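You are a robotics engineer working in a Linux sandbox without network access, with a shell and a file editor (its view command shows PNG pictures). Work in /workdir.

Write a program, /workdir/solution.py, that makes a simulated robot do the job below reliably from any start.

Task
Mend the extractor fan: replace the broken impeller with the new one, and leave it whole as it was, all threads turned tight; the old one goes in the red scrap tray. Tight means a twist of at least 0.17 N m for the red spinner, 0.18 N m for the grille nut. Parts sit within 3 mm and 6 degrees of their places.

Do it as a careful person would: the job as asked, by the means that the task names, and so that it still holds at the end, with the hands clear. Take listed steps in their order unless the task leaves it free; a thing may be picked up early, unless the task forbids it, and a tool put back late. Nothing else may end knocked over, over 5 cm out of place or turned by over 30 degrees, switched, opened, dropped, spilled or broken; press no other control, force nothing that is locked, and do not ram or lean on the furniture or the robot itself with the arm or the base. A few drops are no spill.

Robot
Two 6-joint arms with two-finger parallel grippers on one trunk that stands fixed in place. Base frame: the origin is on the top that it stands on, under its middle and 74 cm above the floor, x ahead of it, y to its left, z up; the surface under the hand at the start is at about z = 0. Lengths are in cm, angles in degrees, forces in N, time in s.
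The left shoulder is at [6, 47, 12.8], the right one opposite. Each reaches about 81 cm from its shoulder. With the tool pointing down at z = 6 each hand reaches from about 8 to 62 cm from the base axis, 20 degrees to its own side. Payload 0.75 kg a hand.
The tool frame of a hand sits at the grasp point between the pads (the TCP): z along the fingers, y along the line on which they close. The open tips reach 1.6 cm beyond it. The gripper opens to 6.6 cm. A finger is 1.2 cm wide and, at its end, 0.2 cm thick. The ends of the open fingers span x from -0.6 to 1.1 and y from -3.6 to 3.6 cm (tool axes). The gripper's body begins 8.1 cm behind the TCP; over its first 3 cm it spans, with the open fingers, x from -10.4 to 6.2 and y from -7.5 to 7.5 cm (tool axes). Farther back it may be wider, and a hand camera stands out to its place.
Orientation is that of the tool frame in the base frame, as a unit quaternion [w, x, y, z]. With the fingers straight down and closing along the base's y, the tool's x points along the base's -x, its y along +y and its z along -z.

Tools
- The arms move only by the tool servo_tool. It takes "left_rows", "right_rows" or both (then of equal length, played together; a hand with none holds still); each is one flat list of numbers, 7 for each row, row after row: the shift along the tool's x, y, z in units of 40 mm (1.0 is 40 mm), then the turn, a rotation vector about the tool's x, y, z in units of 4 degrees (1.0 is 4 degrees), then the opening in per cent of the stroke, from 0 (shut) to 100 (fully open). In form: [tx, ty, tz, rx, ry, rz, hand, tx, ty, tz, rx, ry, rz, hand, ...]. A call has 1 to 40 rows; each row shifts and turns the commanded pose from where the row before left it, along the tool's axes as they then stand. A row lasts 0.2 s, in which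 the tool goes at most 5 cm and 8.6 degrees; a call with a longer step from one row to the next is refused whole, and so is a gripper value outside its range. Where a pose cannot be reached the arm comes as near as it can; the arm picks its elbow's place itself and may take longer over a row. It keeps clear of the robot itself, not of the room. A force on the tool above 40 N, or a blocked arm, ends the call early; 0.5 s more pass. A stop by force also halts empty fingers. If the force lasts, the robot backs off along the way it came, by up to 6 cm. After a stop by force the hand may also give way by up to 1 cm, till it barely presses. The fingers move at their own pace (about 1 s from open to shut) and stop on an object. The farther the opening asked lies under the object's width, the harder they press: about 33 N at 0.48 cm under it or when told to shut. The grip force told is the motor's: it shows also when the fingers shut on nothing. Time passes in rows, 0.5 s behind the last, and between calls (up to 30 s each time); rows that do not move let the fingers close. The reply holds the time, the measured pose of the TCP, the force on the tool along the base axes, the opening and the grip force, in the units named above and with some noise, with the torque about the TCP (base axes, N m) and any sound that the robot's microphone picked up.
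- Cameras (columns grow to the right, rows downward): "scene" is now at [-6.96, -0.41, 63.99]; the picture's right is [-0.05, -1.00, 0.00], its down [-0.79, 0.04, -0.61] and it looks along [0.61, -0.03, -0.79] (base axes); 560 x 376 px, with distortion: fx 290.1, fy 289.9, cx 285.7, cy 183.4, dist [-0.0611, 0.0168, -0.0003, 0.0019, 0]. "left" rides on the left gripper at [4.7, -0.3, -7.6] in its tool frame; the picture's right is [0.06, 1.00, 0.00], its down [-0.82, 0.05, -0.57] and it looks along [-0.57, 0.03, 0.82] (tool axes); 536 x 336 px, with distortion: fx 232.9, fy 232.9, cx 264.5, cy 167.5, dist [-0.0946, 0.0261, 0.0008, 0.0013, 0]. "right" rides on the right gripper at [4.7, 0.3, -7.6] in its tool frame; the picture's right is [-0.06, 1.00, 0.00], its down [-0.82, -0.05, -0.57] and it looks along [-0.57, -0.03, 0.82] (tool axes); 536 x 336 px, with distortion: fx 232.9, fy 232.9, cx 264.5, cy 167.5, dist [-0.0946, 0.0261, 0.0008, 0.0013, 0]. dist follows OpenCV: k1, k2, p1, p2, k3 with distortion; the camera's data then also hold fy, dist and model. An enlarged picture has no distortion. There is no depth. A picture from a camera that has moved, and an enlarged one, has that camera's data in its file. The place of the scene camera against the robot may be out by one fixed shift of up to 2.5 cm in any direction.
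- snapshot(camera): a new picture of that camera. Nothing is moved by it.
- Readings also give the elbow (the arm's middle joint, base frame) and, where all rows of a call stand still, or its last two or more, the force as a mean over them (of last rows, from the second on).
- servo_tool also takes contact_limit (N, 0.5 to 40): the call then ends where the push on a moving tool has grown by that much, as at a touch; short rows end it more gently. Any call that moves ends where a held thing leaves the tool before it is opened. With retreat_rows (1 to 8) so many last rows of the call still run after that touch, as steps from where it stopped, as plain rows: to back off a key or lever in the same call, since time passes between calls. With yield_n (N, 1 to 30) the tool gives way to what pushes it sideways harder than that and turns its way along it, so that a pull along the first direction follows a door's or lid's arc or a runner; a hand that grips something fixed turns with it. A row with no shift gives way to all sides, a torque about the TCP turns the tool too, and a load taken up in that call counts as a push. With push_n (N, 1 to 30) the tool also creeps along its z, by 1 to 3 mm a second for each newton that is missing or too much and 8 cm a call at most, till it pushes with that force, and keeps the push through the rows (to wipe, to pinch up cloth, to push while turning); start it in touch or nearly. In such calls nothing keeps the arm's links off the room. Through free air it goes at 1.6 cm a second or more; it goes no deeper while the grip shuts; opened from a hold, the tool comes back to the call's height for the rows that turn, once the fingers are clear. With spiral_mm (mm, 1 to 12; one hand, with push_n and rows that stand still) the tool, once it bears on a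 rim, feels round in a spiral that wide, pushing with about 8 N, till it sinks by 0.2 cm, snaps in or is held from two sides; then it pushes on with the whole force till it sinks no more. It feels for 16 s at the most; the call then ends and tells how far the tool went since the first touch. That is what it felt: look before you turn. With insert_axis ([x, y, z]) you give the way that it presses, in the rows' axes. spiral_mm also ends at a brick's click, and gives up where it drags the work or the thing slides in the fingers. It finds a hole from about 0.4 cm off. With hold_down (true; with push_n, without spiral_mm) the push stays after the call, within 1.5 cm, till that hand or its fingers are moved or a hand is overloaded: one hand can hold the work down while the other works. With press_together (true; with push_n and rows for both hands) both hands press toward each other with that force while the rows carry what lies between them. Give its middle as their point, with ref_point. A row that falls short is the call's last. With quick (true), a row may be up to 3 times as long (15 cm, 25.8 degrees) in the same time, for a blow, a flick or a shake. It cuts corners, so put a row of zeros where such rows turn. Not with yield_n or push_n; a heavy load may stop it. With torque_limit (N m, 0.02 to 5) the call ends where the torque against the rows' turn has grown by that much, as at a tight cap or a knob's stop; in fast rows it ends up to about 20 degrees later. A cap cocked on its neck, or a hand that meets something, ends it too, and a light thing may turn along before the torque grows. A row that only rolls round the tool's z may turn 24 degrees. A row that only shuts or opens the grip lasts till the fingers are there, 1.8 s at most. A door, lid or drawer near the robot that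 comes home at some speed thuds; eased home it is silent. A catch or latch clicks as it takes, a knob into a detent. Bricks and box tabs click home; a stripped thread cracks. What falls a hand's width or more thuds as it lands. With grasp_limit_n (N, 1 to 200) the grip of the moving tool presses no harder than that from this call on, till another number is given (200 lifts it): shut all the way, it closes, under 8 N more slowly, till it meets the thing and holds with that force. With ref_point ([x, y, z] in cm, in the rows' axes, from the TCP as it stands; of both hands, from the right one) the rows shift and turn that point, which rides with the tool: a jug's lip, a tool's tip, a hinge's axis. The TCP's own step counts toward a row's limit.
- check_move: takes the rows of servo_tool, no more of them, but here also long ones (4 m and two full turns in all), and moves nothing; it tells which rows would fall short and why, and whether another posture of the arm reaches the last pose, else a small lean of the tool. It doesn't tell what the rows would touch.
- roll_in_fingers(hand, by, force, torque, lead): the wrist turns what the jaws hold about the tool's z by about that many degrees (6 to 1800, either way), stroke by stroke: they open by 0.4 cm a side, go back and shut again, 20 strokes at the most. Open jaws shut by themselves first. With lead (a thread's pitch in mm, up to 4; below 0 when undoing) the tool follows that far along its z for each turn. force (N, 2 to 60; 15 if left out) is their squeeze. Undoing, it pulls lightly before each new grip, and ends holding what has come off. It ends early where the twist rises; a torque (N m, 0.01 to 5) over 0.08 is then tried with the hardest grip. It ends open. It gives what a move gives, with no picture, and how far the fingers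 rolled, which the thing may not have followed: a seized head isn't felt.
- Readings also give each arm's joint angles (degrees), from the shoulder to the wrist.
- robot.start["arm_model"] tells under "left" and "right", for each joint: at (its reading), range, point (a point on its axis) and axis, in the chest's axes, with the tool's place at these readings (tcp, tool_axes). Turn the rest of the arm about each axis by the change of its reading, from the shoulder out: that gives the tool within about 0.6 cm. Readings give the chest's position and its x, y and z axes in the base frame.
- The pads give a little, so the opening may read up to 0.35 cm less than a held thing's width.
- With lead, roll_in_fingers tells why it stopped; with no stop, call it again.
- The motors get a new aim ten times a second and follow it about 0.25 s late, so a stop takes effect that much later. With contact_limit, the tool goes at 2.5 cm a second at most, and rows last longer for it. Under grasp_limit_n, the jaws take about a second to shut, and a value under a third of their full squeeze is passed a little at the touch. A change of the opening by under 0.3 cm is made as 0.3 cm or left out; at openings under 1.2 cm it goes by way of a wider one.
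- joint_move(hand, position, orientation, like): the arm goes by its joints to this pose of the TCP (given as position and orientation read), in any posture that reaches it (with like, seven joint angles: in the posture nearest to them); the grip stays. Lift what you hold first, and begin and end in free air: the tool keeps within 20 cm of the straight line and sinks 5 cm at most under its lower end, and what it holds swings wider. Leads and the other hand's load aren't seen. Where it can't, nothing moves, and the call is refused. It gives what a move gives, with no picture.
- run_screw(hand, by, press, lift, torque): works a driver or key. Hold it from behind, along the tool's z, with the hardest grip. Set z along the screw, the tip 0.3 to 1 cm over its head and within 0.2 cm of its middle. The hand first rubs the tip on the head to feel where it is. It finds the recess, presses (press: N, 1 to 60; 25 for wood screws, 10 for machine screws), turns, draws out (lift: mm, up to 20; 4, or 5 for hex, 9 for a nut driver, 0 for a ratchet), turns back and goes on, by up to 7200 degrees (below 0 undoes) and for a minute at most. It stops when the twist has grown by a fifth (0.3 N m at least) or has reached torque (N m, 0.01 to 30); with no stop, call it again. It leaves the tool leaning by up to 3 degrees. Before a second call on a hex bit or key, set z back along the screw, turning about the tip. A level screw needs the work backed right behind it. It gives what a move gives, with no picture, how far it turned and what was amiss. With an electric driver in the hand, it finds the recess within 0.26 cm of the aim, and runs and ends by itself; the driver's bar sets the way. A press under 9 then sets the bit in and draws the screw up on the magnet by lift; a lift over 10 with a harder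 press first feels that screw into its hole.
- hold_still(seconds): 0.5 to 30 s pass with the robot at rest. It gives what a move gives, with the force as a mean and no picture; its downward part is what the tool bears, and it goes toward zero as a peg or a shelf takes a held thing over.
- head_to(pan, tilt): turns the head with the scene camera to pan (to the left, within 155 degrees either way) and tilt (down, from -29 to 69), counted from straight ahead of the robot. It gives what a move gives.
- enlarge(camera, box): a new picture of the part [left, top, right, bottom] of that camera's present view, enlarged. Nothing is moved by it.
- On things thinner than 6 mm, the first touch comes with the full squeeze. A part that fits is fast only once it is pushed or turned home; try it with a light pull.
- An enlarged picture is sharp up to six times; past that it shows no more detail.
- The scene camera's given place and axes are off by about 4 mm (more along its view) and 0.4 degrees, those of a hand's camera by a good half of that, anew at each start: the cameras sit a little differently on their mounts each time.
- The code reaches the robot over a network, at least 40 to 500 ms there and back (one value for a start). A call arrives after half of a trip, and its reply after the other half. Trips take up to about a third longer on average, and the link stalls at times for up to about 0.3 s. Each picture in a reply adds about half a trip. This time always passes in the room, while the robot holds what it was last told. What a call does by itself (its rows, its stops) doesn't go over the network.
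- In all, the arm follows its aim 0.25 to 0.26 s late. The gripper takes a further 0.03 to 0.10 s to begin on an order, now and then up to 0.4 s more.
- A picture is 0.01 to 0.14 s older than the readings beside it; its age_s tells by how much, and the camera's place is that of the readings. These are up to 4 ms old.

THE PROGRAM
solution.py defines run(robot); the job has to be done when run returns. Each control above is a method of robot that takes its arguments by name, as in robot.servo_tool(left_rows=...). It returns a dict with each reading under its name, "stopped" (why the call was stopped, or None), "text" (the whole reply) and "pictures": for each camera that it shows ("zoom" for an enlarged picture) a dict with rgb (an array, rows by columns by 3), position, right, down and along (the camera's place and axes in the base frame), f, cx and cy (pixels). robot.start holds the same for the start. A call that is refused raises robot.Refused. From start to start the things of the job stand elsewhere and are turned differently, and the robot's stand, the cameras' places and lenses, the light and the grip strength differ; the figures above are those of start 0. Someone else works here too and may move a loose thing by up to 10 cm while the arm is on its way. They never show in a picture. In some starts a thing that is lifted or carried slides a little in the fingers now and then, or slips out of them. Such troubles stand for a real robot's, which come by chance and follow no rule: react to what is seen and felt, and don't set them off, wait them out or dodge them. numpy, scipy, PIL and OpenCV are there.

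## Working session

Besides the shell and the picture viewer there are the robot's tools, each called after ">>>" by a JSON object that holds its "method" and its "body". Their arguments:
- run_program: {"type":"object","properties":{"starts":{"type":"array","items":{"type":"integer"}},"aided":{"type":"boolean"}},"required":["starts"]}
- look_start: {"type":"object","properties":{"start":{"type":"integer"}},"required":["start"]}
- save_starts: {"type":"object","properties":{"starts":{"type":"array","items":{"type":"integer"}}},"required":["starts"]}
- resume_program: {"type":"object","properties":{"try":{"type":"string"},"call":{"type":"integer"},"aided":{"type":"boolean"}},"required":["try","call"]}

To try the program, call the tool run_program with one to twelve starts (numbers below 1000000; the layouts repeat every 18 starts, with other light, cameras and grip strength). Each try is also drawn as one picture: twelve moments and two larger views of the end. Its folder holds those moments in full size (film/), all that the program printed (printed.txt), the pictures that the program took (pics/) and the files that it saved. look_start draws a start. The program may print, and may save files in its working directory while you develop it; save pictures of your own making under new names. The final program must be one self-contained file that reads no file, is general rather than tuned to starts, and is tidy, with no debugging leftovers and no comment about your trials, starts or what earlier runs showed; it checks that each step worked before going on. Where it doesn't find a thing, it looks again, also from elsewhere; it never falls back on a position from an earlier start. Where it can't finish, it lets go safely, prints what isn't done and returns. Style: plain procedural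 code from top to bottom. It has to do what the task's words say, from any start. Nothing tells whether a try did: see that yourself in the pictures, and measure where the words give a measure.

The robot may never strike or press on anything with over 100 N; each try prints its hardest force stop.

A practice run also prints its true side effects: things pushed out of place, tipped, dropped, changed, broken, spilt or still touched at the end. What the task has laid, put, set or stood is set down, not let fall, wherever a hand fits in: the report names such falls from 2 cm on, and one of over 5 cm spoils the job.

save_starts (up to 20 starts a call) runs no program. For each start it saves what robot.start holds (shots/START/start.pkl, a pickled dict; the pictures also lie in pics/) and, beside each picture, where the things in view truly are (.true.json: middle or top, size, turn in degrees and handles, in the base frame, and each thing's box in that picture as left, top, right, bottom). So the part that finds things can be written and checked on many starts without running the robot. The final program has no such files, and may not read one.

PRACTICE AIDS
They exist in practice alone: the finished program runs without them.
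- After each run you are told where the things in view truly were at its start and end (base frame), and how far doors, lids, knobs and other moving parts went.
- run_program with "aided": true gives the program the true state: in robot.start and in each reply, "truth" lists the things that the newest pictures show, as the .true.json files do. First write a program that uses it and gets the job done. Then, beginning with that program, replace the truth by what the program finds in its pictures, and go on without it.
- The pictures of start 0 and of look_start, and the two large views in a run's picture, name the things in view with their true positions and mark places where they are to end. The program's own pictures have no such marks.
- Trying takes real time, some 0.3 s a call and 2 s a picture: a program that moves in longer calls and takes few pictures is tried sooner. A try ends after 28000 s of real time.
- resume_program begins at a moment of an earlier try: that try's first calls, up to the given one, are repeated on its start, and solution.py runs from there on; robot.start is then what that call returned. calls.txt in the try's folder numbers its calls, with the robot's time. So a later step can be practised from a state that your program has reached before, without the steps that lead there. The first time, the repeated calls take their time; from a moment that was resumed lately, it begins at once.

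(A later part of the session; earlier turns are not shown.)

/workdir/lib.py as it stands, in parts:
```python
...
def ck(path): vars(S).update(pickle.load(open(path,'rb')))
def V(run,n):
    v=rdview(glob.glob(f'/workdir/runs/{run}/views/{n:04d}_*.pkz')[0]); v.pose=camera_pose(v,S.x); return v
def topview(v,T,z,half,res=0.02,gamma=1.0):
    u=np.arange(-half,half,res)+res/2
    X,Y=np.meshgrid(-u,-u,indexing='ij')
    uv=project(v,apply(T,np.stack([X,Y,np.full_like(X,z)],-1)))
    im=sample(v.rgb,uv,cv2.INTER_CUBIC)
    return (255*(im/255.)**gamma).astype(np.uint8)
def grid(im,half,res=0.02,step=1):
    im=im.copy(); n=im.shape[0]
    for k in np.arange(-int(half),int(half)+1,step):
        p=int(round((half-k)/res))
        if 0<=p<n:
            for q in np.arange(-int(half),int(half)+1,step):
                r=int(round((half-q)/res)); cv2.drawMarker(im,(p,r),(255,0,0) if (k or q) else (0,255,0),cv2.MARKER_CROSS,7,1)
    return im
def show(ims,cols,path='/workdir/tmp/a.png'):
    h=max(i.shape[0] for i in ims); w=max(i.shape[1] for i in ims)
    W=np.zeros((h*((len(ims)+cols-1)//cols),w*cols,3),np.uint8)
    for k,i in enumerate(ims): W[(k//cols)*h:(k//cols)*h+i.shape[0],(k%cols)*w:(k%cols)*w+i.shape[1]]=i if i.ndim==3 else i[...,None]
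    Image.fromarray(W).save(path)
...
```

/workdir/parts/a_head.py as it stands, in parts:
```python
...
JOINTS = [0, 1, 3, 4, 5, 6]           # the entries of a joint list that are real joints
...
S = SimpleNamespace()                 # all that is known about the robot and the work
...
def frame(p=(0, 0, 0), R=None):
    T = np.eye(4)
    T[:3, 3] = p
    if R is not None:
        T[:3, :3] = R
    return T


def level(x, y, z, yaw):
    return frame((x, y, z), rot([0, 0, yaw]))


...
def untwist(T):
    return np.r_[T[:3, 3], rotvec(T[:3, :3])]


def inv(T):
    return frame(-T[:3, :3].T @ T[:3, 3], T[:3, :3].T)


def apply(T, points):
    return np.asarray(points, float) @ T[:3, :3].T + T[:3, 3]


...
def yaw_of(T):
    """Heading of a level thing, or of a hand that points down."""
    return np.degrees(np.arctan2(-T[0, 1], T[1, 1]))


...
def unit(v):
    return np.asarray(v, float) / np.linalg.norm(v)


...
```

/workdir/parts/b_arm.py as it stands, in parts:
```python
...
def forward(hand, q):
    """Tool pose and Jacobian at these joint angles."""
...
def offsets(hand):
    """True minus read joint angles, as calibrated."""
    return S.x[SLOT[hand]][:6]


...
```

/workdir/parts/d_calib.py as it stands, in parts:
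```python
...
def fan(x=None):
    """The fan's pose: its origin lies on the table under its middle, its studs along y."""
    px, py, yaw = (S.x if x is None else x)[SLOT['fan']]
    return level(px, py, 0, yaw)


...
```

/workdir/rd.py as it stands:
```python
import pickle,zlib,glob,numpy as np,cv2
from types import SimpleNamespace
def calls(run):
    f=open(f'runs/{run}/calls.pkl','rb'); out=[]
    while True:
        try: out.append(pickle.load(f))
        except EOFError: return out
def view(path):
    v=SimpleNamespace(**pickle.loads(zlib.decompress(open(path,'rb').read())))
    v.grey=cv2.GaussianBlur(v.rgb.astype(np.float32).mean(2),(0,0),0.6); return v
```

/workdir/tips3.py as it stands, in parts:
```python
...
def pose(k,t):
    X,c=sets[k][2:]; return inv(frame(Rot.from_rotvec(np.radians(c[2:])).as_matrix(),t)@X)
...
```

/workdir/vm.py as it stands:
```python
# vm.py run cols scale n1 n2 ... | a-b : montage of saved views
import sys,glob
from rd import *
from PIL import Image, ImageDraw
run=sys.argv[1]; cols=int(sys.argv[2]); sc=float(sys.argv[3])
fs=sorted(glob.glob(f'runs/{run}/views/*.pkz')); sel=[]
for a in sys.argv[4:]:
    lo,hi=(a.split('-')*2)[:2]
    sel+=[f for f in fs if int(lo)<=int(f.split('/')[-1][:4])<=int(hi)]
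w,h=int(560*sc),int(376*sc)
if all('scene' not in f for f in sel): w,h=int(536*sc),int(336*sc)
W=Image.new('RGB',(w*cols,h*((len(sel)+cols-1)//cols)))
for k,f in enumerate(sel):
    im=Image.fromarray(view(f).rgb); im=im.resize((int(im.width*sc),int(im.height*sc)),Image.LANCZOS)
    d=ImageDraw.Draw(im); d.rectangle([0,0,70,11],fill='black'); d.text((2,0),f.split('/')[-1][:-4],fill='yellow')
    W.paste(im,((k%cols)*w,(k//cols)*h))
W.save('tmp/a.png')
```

View /workdir/tmp/a.png

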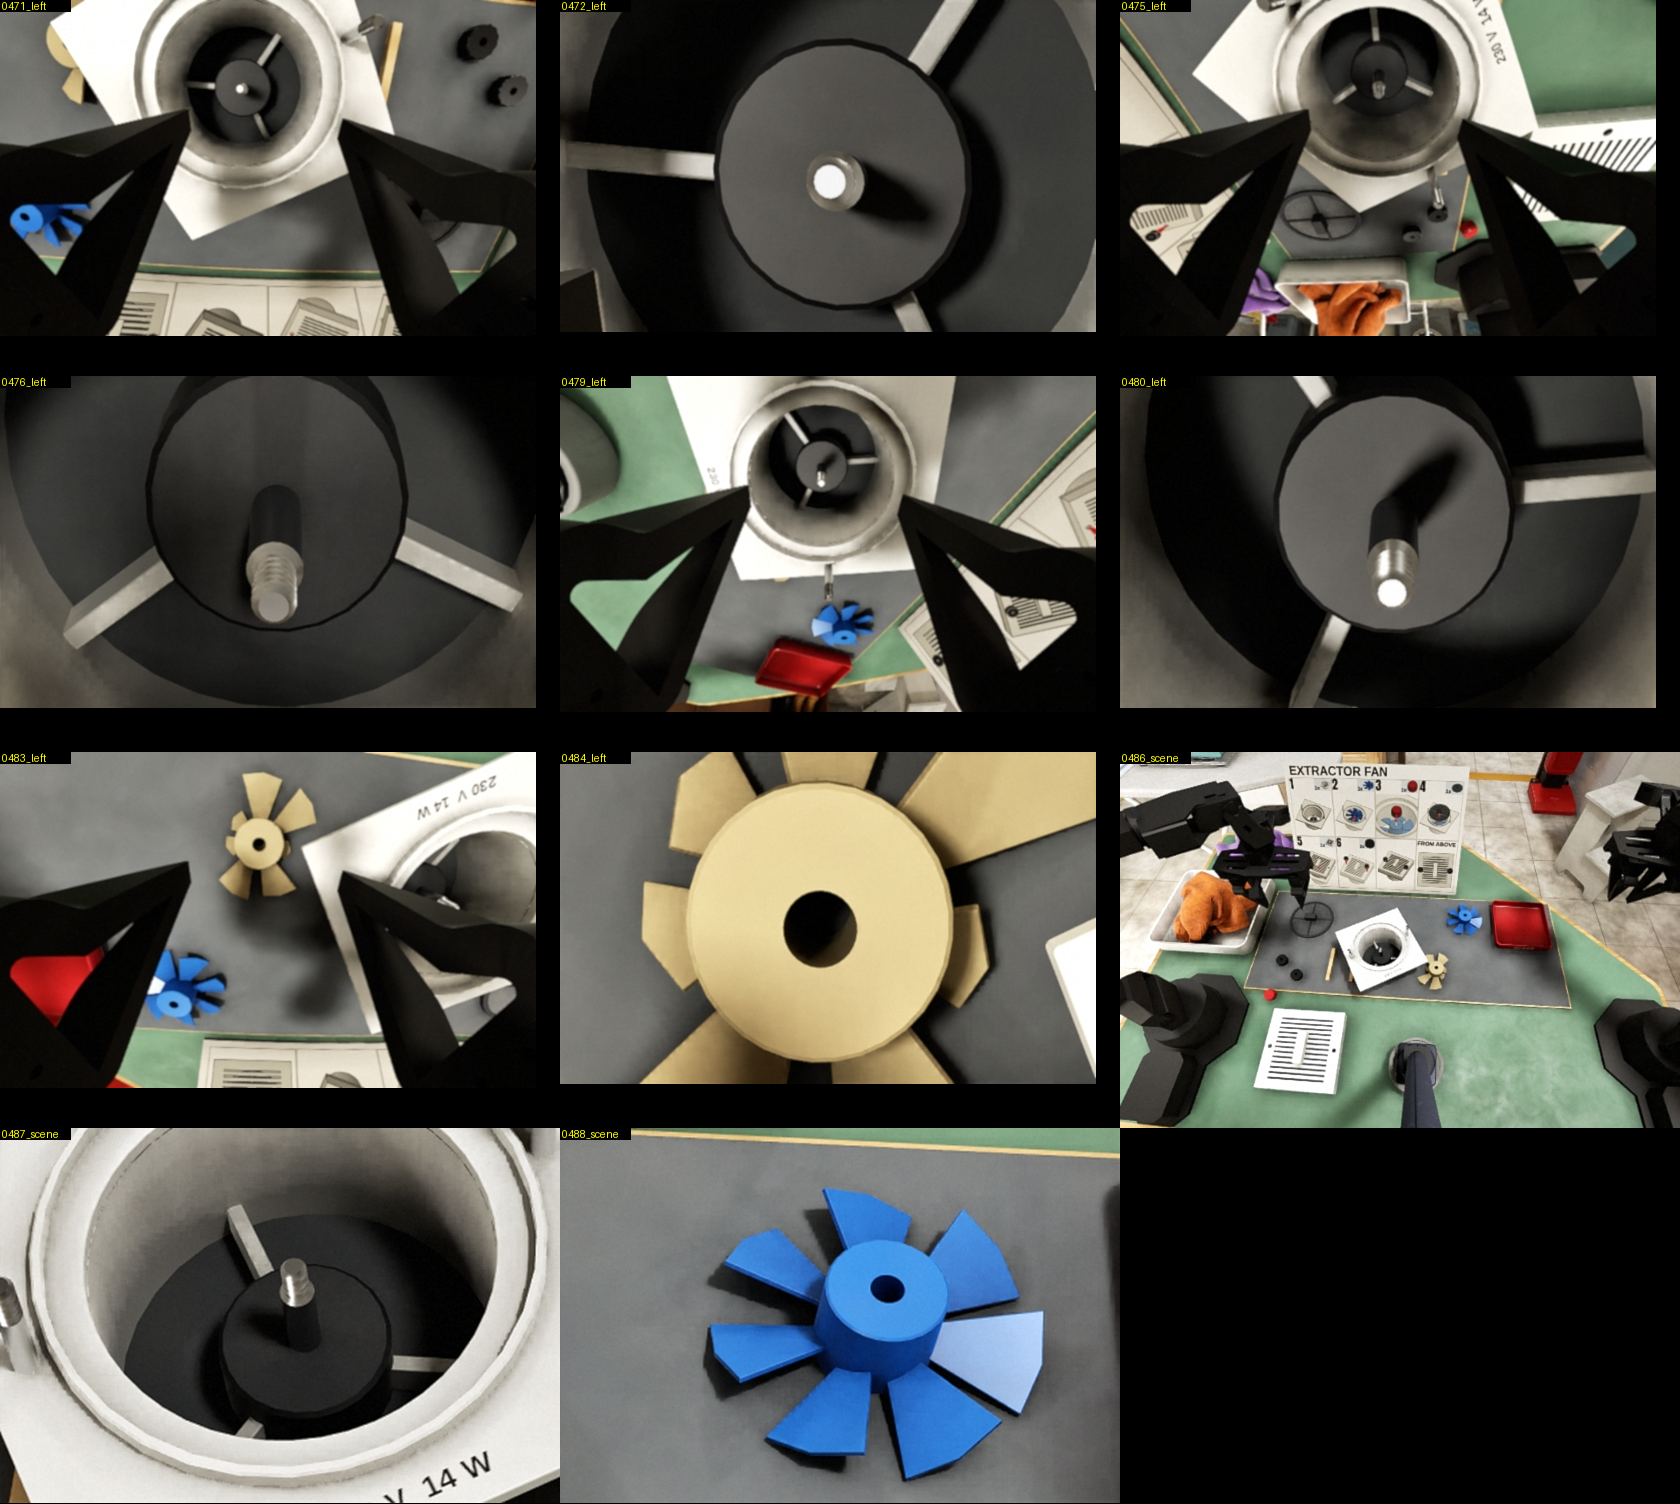

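```bash
cd /workdir && python3 vm.py 017_start7 3 1.0 339 393 404 405 408 415 423 436 443 446 450 454
```

```text
(no output)
```

View /workdir/tmp/a.png

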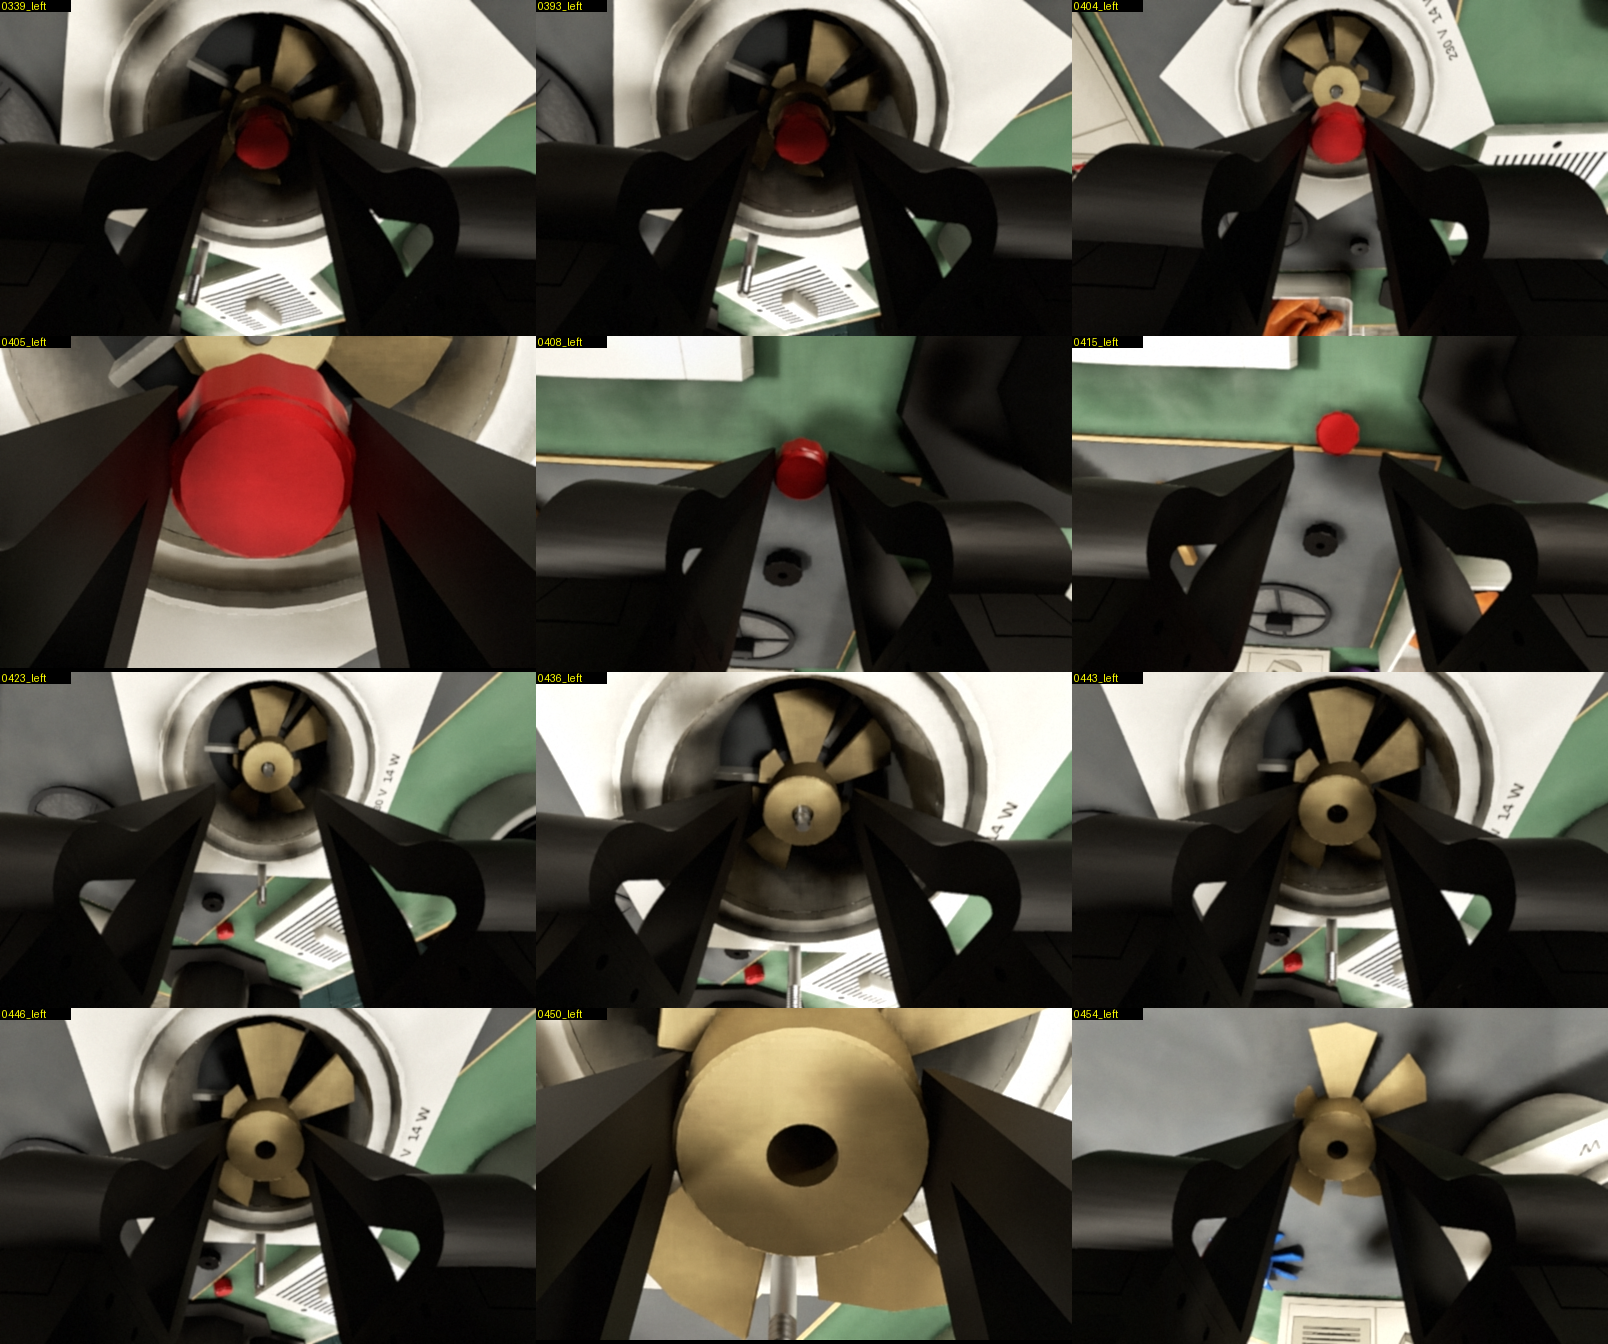

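```bash
cd /workdir
cat > tmp/an2.py <<'E'
import sys; sys.path.insert(0,'/workdir')
from lib import *
ck('runs/017_start7/ck_empty.pkl')
R='017_start7'
def ray(v,uv):
    d=v.pose[:3,:3]@np.r_[(np.array(uv)-v.centre)/v.focal,1]; return v.pose[:3,3],unit(d)
def tri(obs):
    A=np.zeros((3,3));b=np.zeros(3)
    for n,uv in obs:
        o,d=ray(V(R,n),uv); P=np.eye(3)-np.outer(d,d); A+=P;b+=P@o
    return apply(inv(fan()),np.linalg.solve(A,b))
print('shaft top',tri([(472,(269.5,181.5)),(476,(274,606.5-376)),(480,(271.5,593-376))]))
print('shoulder',tri([(472,(275,181)),(476,(274.5,567-376)),(480,(272.5,562-376))]))
print('motor',tri([(472,(284,174)),(476,(277,500-376)),(480,(273,513-376))]))
for n,w,z in ((472,58,5.4),(476,55,5.4),(480,52,5.4),(472,30,6.5),(476,44,6.3),(472,258,2.9)):
    v=V(R,n); print(n,w*apply(inv(v.pose),apply(fan(),[0,0,z]))[2]/v.focal[0])
v=V(R,484); d=apply(inv(v.pose),[20.2,-3.3,3.3])[2]; print('hub',267*d/v.focal[0],74*d/v.focal[0])
ims=[]
v=V(R,405); T=forward('left',v.q+offsets('left'))[0]
ims.append(grid(topview(v,level(T[0,3],T[1,3],0,yaw_of(T)),T[2,3]-0.5,2,0.008),2,0.008,0.5))
v=V(R,450); T=forward('left',v.q+offsets('left'))[0]
ims.append(grid(topview(v,level(T[0,3],T[1,3],0,yaw_of(T)),T[2,3]-0.45,2,0.008),2,0.008,0.5))
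ck('runs/013_start7/ck_in.pkl')
ims.append(grid(topview(V('013_start7',281),fan(),7.0,2,0.008),2,0.008,0.5))
show(ims,3)
E
python3 tmp/an2.py
```

```text
shaft top [ 0.04 -0.06  6.54]
shoulder [ 0.04 -0.06  5.19]
motor [ 0.01 -0.06  2.52]
472 0.8054584742728793
476 0.7725449133824113
480 0.7928392303721831
472 0.38685309481860874
476 0.5895486235381091
472 4.1646398380226515
hub 3.207002140587325 0.8888320539455509
```

View /workdir/tmp/a.png

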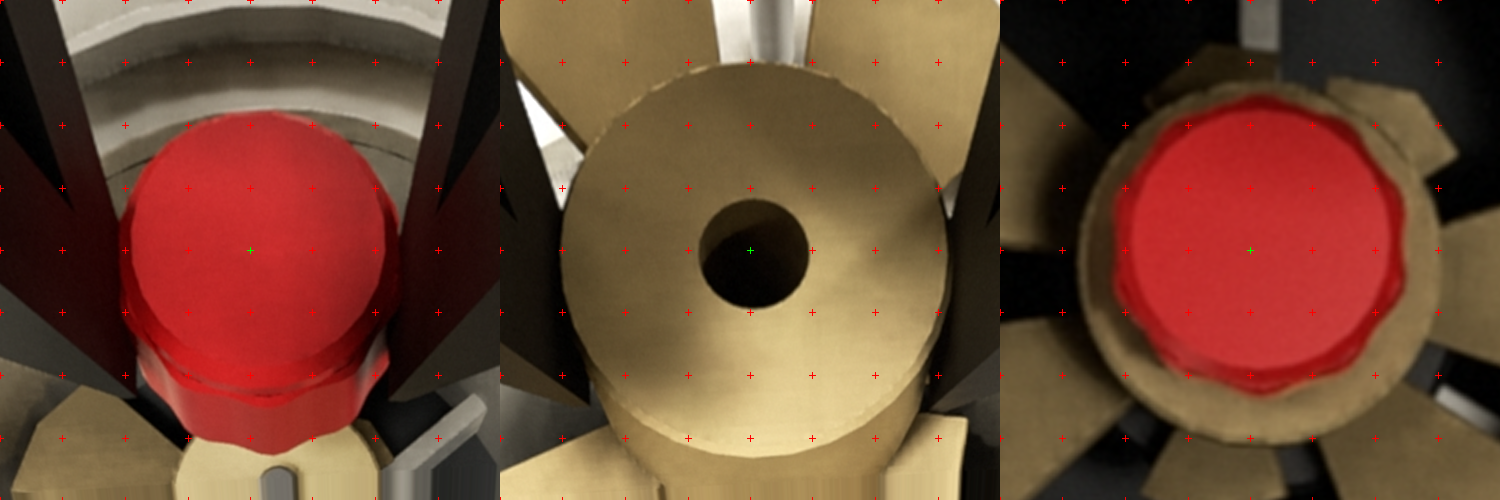

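```bash
cd /workdir
cat > tmp/an4.py <<'E'
import sys; sys.path.insert(0,'/workdir')
from lib import *
ck('runs/017_start7/ck_empty.pkl')
np.set_printoptions(precision=3)
vs=[rdview(f) for f in sorted(glob.glob('runs/017_start7/views/*left.pkz'))]
m=vs[0].mount
for v in vs[:26]: print(v.n,v.dist is None,untwist(inv(m)@v.mount),v.focal,v.centre)
st=pickle.load(open('shots/7/start.pkl','rb'))
print({k:v for k,v in st['pictures']['left'].items() if k!='rgb'}); print(st['left_position'],st['left_orientation'],S.arm['left'].limits,S.arm['right'].limits,S.arm['left'].points)
E
python3 tmp/an4.py
```

```text
339 False [0. 0. 0. 0. 0. 0.] [232.9 232.9] [264.5 167.5]
350 False [-0.025  0.021 -0.014 -0.001  0.068  0.02 ] [232.9 232.9] [264.5 167.5]
357 False [-0.003 -0.025 -0.02  -0.003  0.034 -0.008] [232.9 232.9] [264.5 167.5]
363 False [ 0.007 -0.006  0.008  0.021 -0.039  0.044] [232.9 232.9] [264.5 167.5]
373 False [-0.008  0.006 -0.01   0.048 -0.005 -0.001] [232.9 232.9] [264.5 167.5]
381 False [-0.015 -0.021 -0.004  0.002  0.068 -0.004] [232.9 232.9] [264.5 167.5]
387 False [ 0.017 -0.016  0.003  0.024  0.052  0.038] [232.9 232.9] [264.5 167.5]
393 False [ 0.008 -0.014  0.006 -0.007  0.066 -0.004] [232.9 232.9] [264.5 167.5]
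398 False [ 0.021  0.036  0.034 -0.014 -0.099  0.085] [232.9 232.9] [264.5 167.5]
401 False [-0.     0.071  0.025  0.029 -0.024 -0.025] [232.9 232.9] [264.5 167.5]
404 False [-0.006  0.055  0.004 -0.005 -0.013  0.007] [232.9 232.9] [264.5 167.5]
405 True [-0.006  0.055  0.004 -0.001 -0.011  0.004] [759.8 759.8] [259.9 234.6]
408 False [ 0.095  0.047  0.039 -0.017  0.103  0.014] [232.9 232.9] [264.5 167.5]
415 False [ 0.081  0.033  0.031 -0.044  0.061  0.028] [232.9 232.9] [264.5 167.5]
419 False [ 0.034  0.065  0.038 -0.069 -0.035 -0.049] [232.9 232.9] [264.5 167.5]
420 True [ 0.034  0.065  0.038 -0.075 -0.041 -0.051] [1238.5 1238.5] [271.2 569.2]
423 False [-0.015  0.006 -0.006  0.004 -0.015 -0.007] [232.9 232.9] [264.5 167.5]
436 False [ 0.013  0.038  0.01  -0.025 -0.004  0.012] [232.9 232.9] [264.5 167.5]
440 False [-0.015  0.013 -0.025  0.048  0.019  0.02 ] [232.9 232.9] [264.5 167.5]
443 False [0.01  0.    0.001 0.027 0.059 0.008] [232.9 232.9] [264.5 167.5]
446 False [-0.002  0.017 -0.019 -0.001  0.005  0.018] [232.9 232.9] [264.5 167.5]
449 False [ 0.022  0.006 -0.008 -0.013 -0.008  0.001] [232.9 232.9] [264.5 167.5]
450 True [ 0.022  0.006 -0.008 -0.003 -0.005  0.001] [759.8 759.8] [263.3 231.1]
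454 False [ 0.077  0.066  0.051 -0.097  0.013  0.014] [232.9 232.9] [264.5 167.5]
467 False [ 0.074  0.024  0.046 -0.068  0.049  0.012] [232.9 232.9] [264.5 167.5]
471 False [ 0.034  0.012 -0.019 -0.139 -0.033  0.151] [232.9 232.9] [264.5 167.5]
{'position': array([26.24, 17.06, 33.08]), 'right': array([-0.055,  0.998,  0.017]), 'down': array([0.823, 0.036, 0.567]), 'along': array([ 0.565,  0.045, -0.824]), 'f': 232.9, 'cx': 264.5, 'cy': 167.5, 'fy': 232.9, 'dist': array([-0.095,  0.026,  0.001,  0.001,  0.   ]), 'model': 'radial', 'age_s': 0.04}
[30.81, 17.4, 25.51] [-0.006, 0.002, 1.0, 0.008] [[-175.  175.]
 [-104.   70.]
 [   2.  178.]
 [-175.  175.]
 [-105.  126.]
 [-175.  175.]] [[-175.  175.]
 [-104.   70.]
 [   2.  178.]
 [-175.  175.]
 [-105.  126.]
 [-175.  175.]] [[ 6.01 46.99  7.99]
 [ 6.01 46.99 12.79]
 [11.93 39.92 41.96]
 [24.68 24.7  44.3 ]
 [31.06 17.09 45.47]
 [30.81 17.4  25.5 ]]
```

```bash
cd /workdir && cat > tmp/an4.py <<'E'
import sys; sys.path.insert(0,'/workdir')
from lib import *
ck('runs/017_start7/ck_empty.pkl')
np.set_printoptions(precision=3)
D=[]
for run in ('010_start7','017_start7'):
  for n,name,k,r in calls(run):
    if name=='servo_tool' and 'left_rows' in k:
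        w,x,y,z=r['left_orientation']; read=frame(r['left_position'],Rotation.from_quat([x,y,z,w]).as_matrix())
        q=np.array(r['left_joint angles'])[JOINTS]; D.append(np.r_[q,untwist(inv(forward('left',q)[0])@read), r['left_joint angles'][2]])
D=np.array(D)
print(D[:,6:].mean(0),D[:,6:].std(0))
for lo in range(-160,160,40):
    s=(D[:,5]>=lo)&(D[:,5]<lo+40)
    if s.sum(): print(lo,s.sum(),D[s,6:12].mean(0),D[s,6:12].std(0))
st=pickle.load(open('shots/7/start.pkl','rb')); print(st['arm_model']['left'])
E
python3 tmp/an4.py
```

```text
[-0.018  0.008 -0.013 -0.018 -0.045 -0.004  0.   ] [0.027 0.023 0.029 0.061 0.072 0.061 0.   ]
-160 102 [-0.034  0.004 -0.015 -0.016 -0.086  0.01 ] [0.023 0.024 0.03  0.054 0.066 0.062]
-40 4 [ 0.04  -0.015 -0.015  0.045 -0.037  0.011] [0.012 0.037 0.03  0.052 0.017 0.09 ]
0 4 [ 0.027 -0.004 -0.035  0.056 -0.037  0.05 ] [0.013 0.018 0.037 0.043 0.064 0.029]
40 92 [-0.001  0.012 -0.011 -0.001 -0.001 -0.012] [0.023 0.023 0.028 0.067 0.06  0.059]
80 12 [ 0.001  0.005 -0.023 -0.026 -0.014 -0.014] [0.018 0.015 0.024 0.055 0.054 0.067]
120 65 [-0.023  0.013 -0.011 -0.05  -0.038 -0.012] [0.016 0.02  0.026 0.054 0.058 0.056]
{'at': [50.05, 6.31, 0.0, 76.95, -0.02, 97.91, 49.74], 'range': [[-175.0, 175.0], [-104.0, 70.0], [0.0, 0.0], [2.0, 178.0], [-175.0, 175.0], [-105.0, 126.0], [-175.0, 175.0]], 'point': [[6.0, 47.0, -4.8], [6.0, 47.0, 0.0], [6.0, 47.0, 0.0], [11.92, 39.93, 29.17], [24.67, 24.71, 31.51], [31.05, 17.1, 32.68], [30.92, 17.26, 22.21]], 'axis': [[0.0, 0.0, -1.0], [0.7666, 0.6422, 0.0], [0.0, 0.0, 0.0], [0.7666, 0.6422, 0.0], [-0.6377, 0.7613, -0.1172], [0.7665, 0.6422, 0.0004], [0.0129, -0.016, 0.9998]], 'slides': [False, False, False, False, False, False, False], 'tcp': [30.8, 17.41, 12.71], 'tool_axes': [[-0.9999, 0.0045, 0.0121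], [0.0047, 0.9999, 0.0159], [-0.0121, 0.016, -0.9998]]}
```

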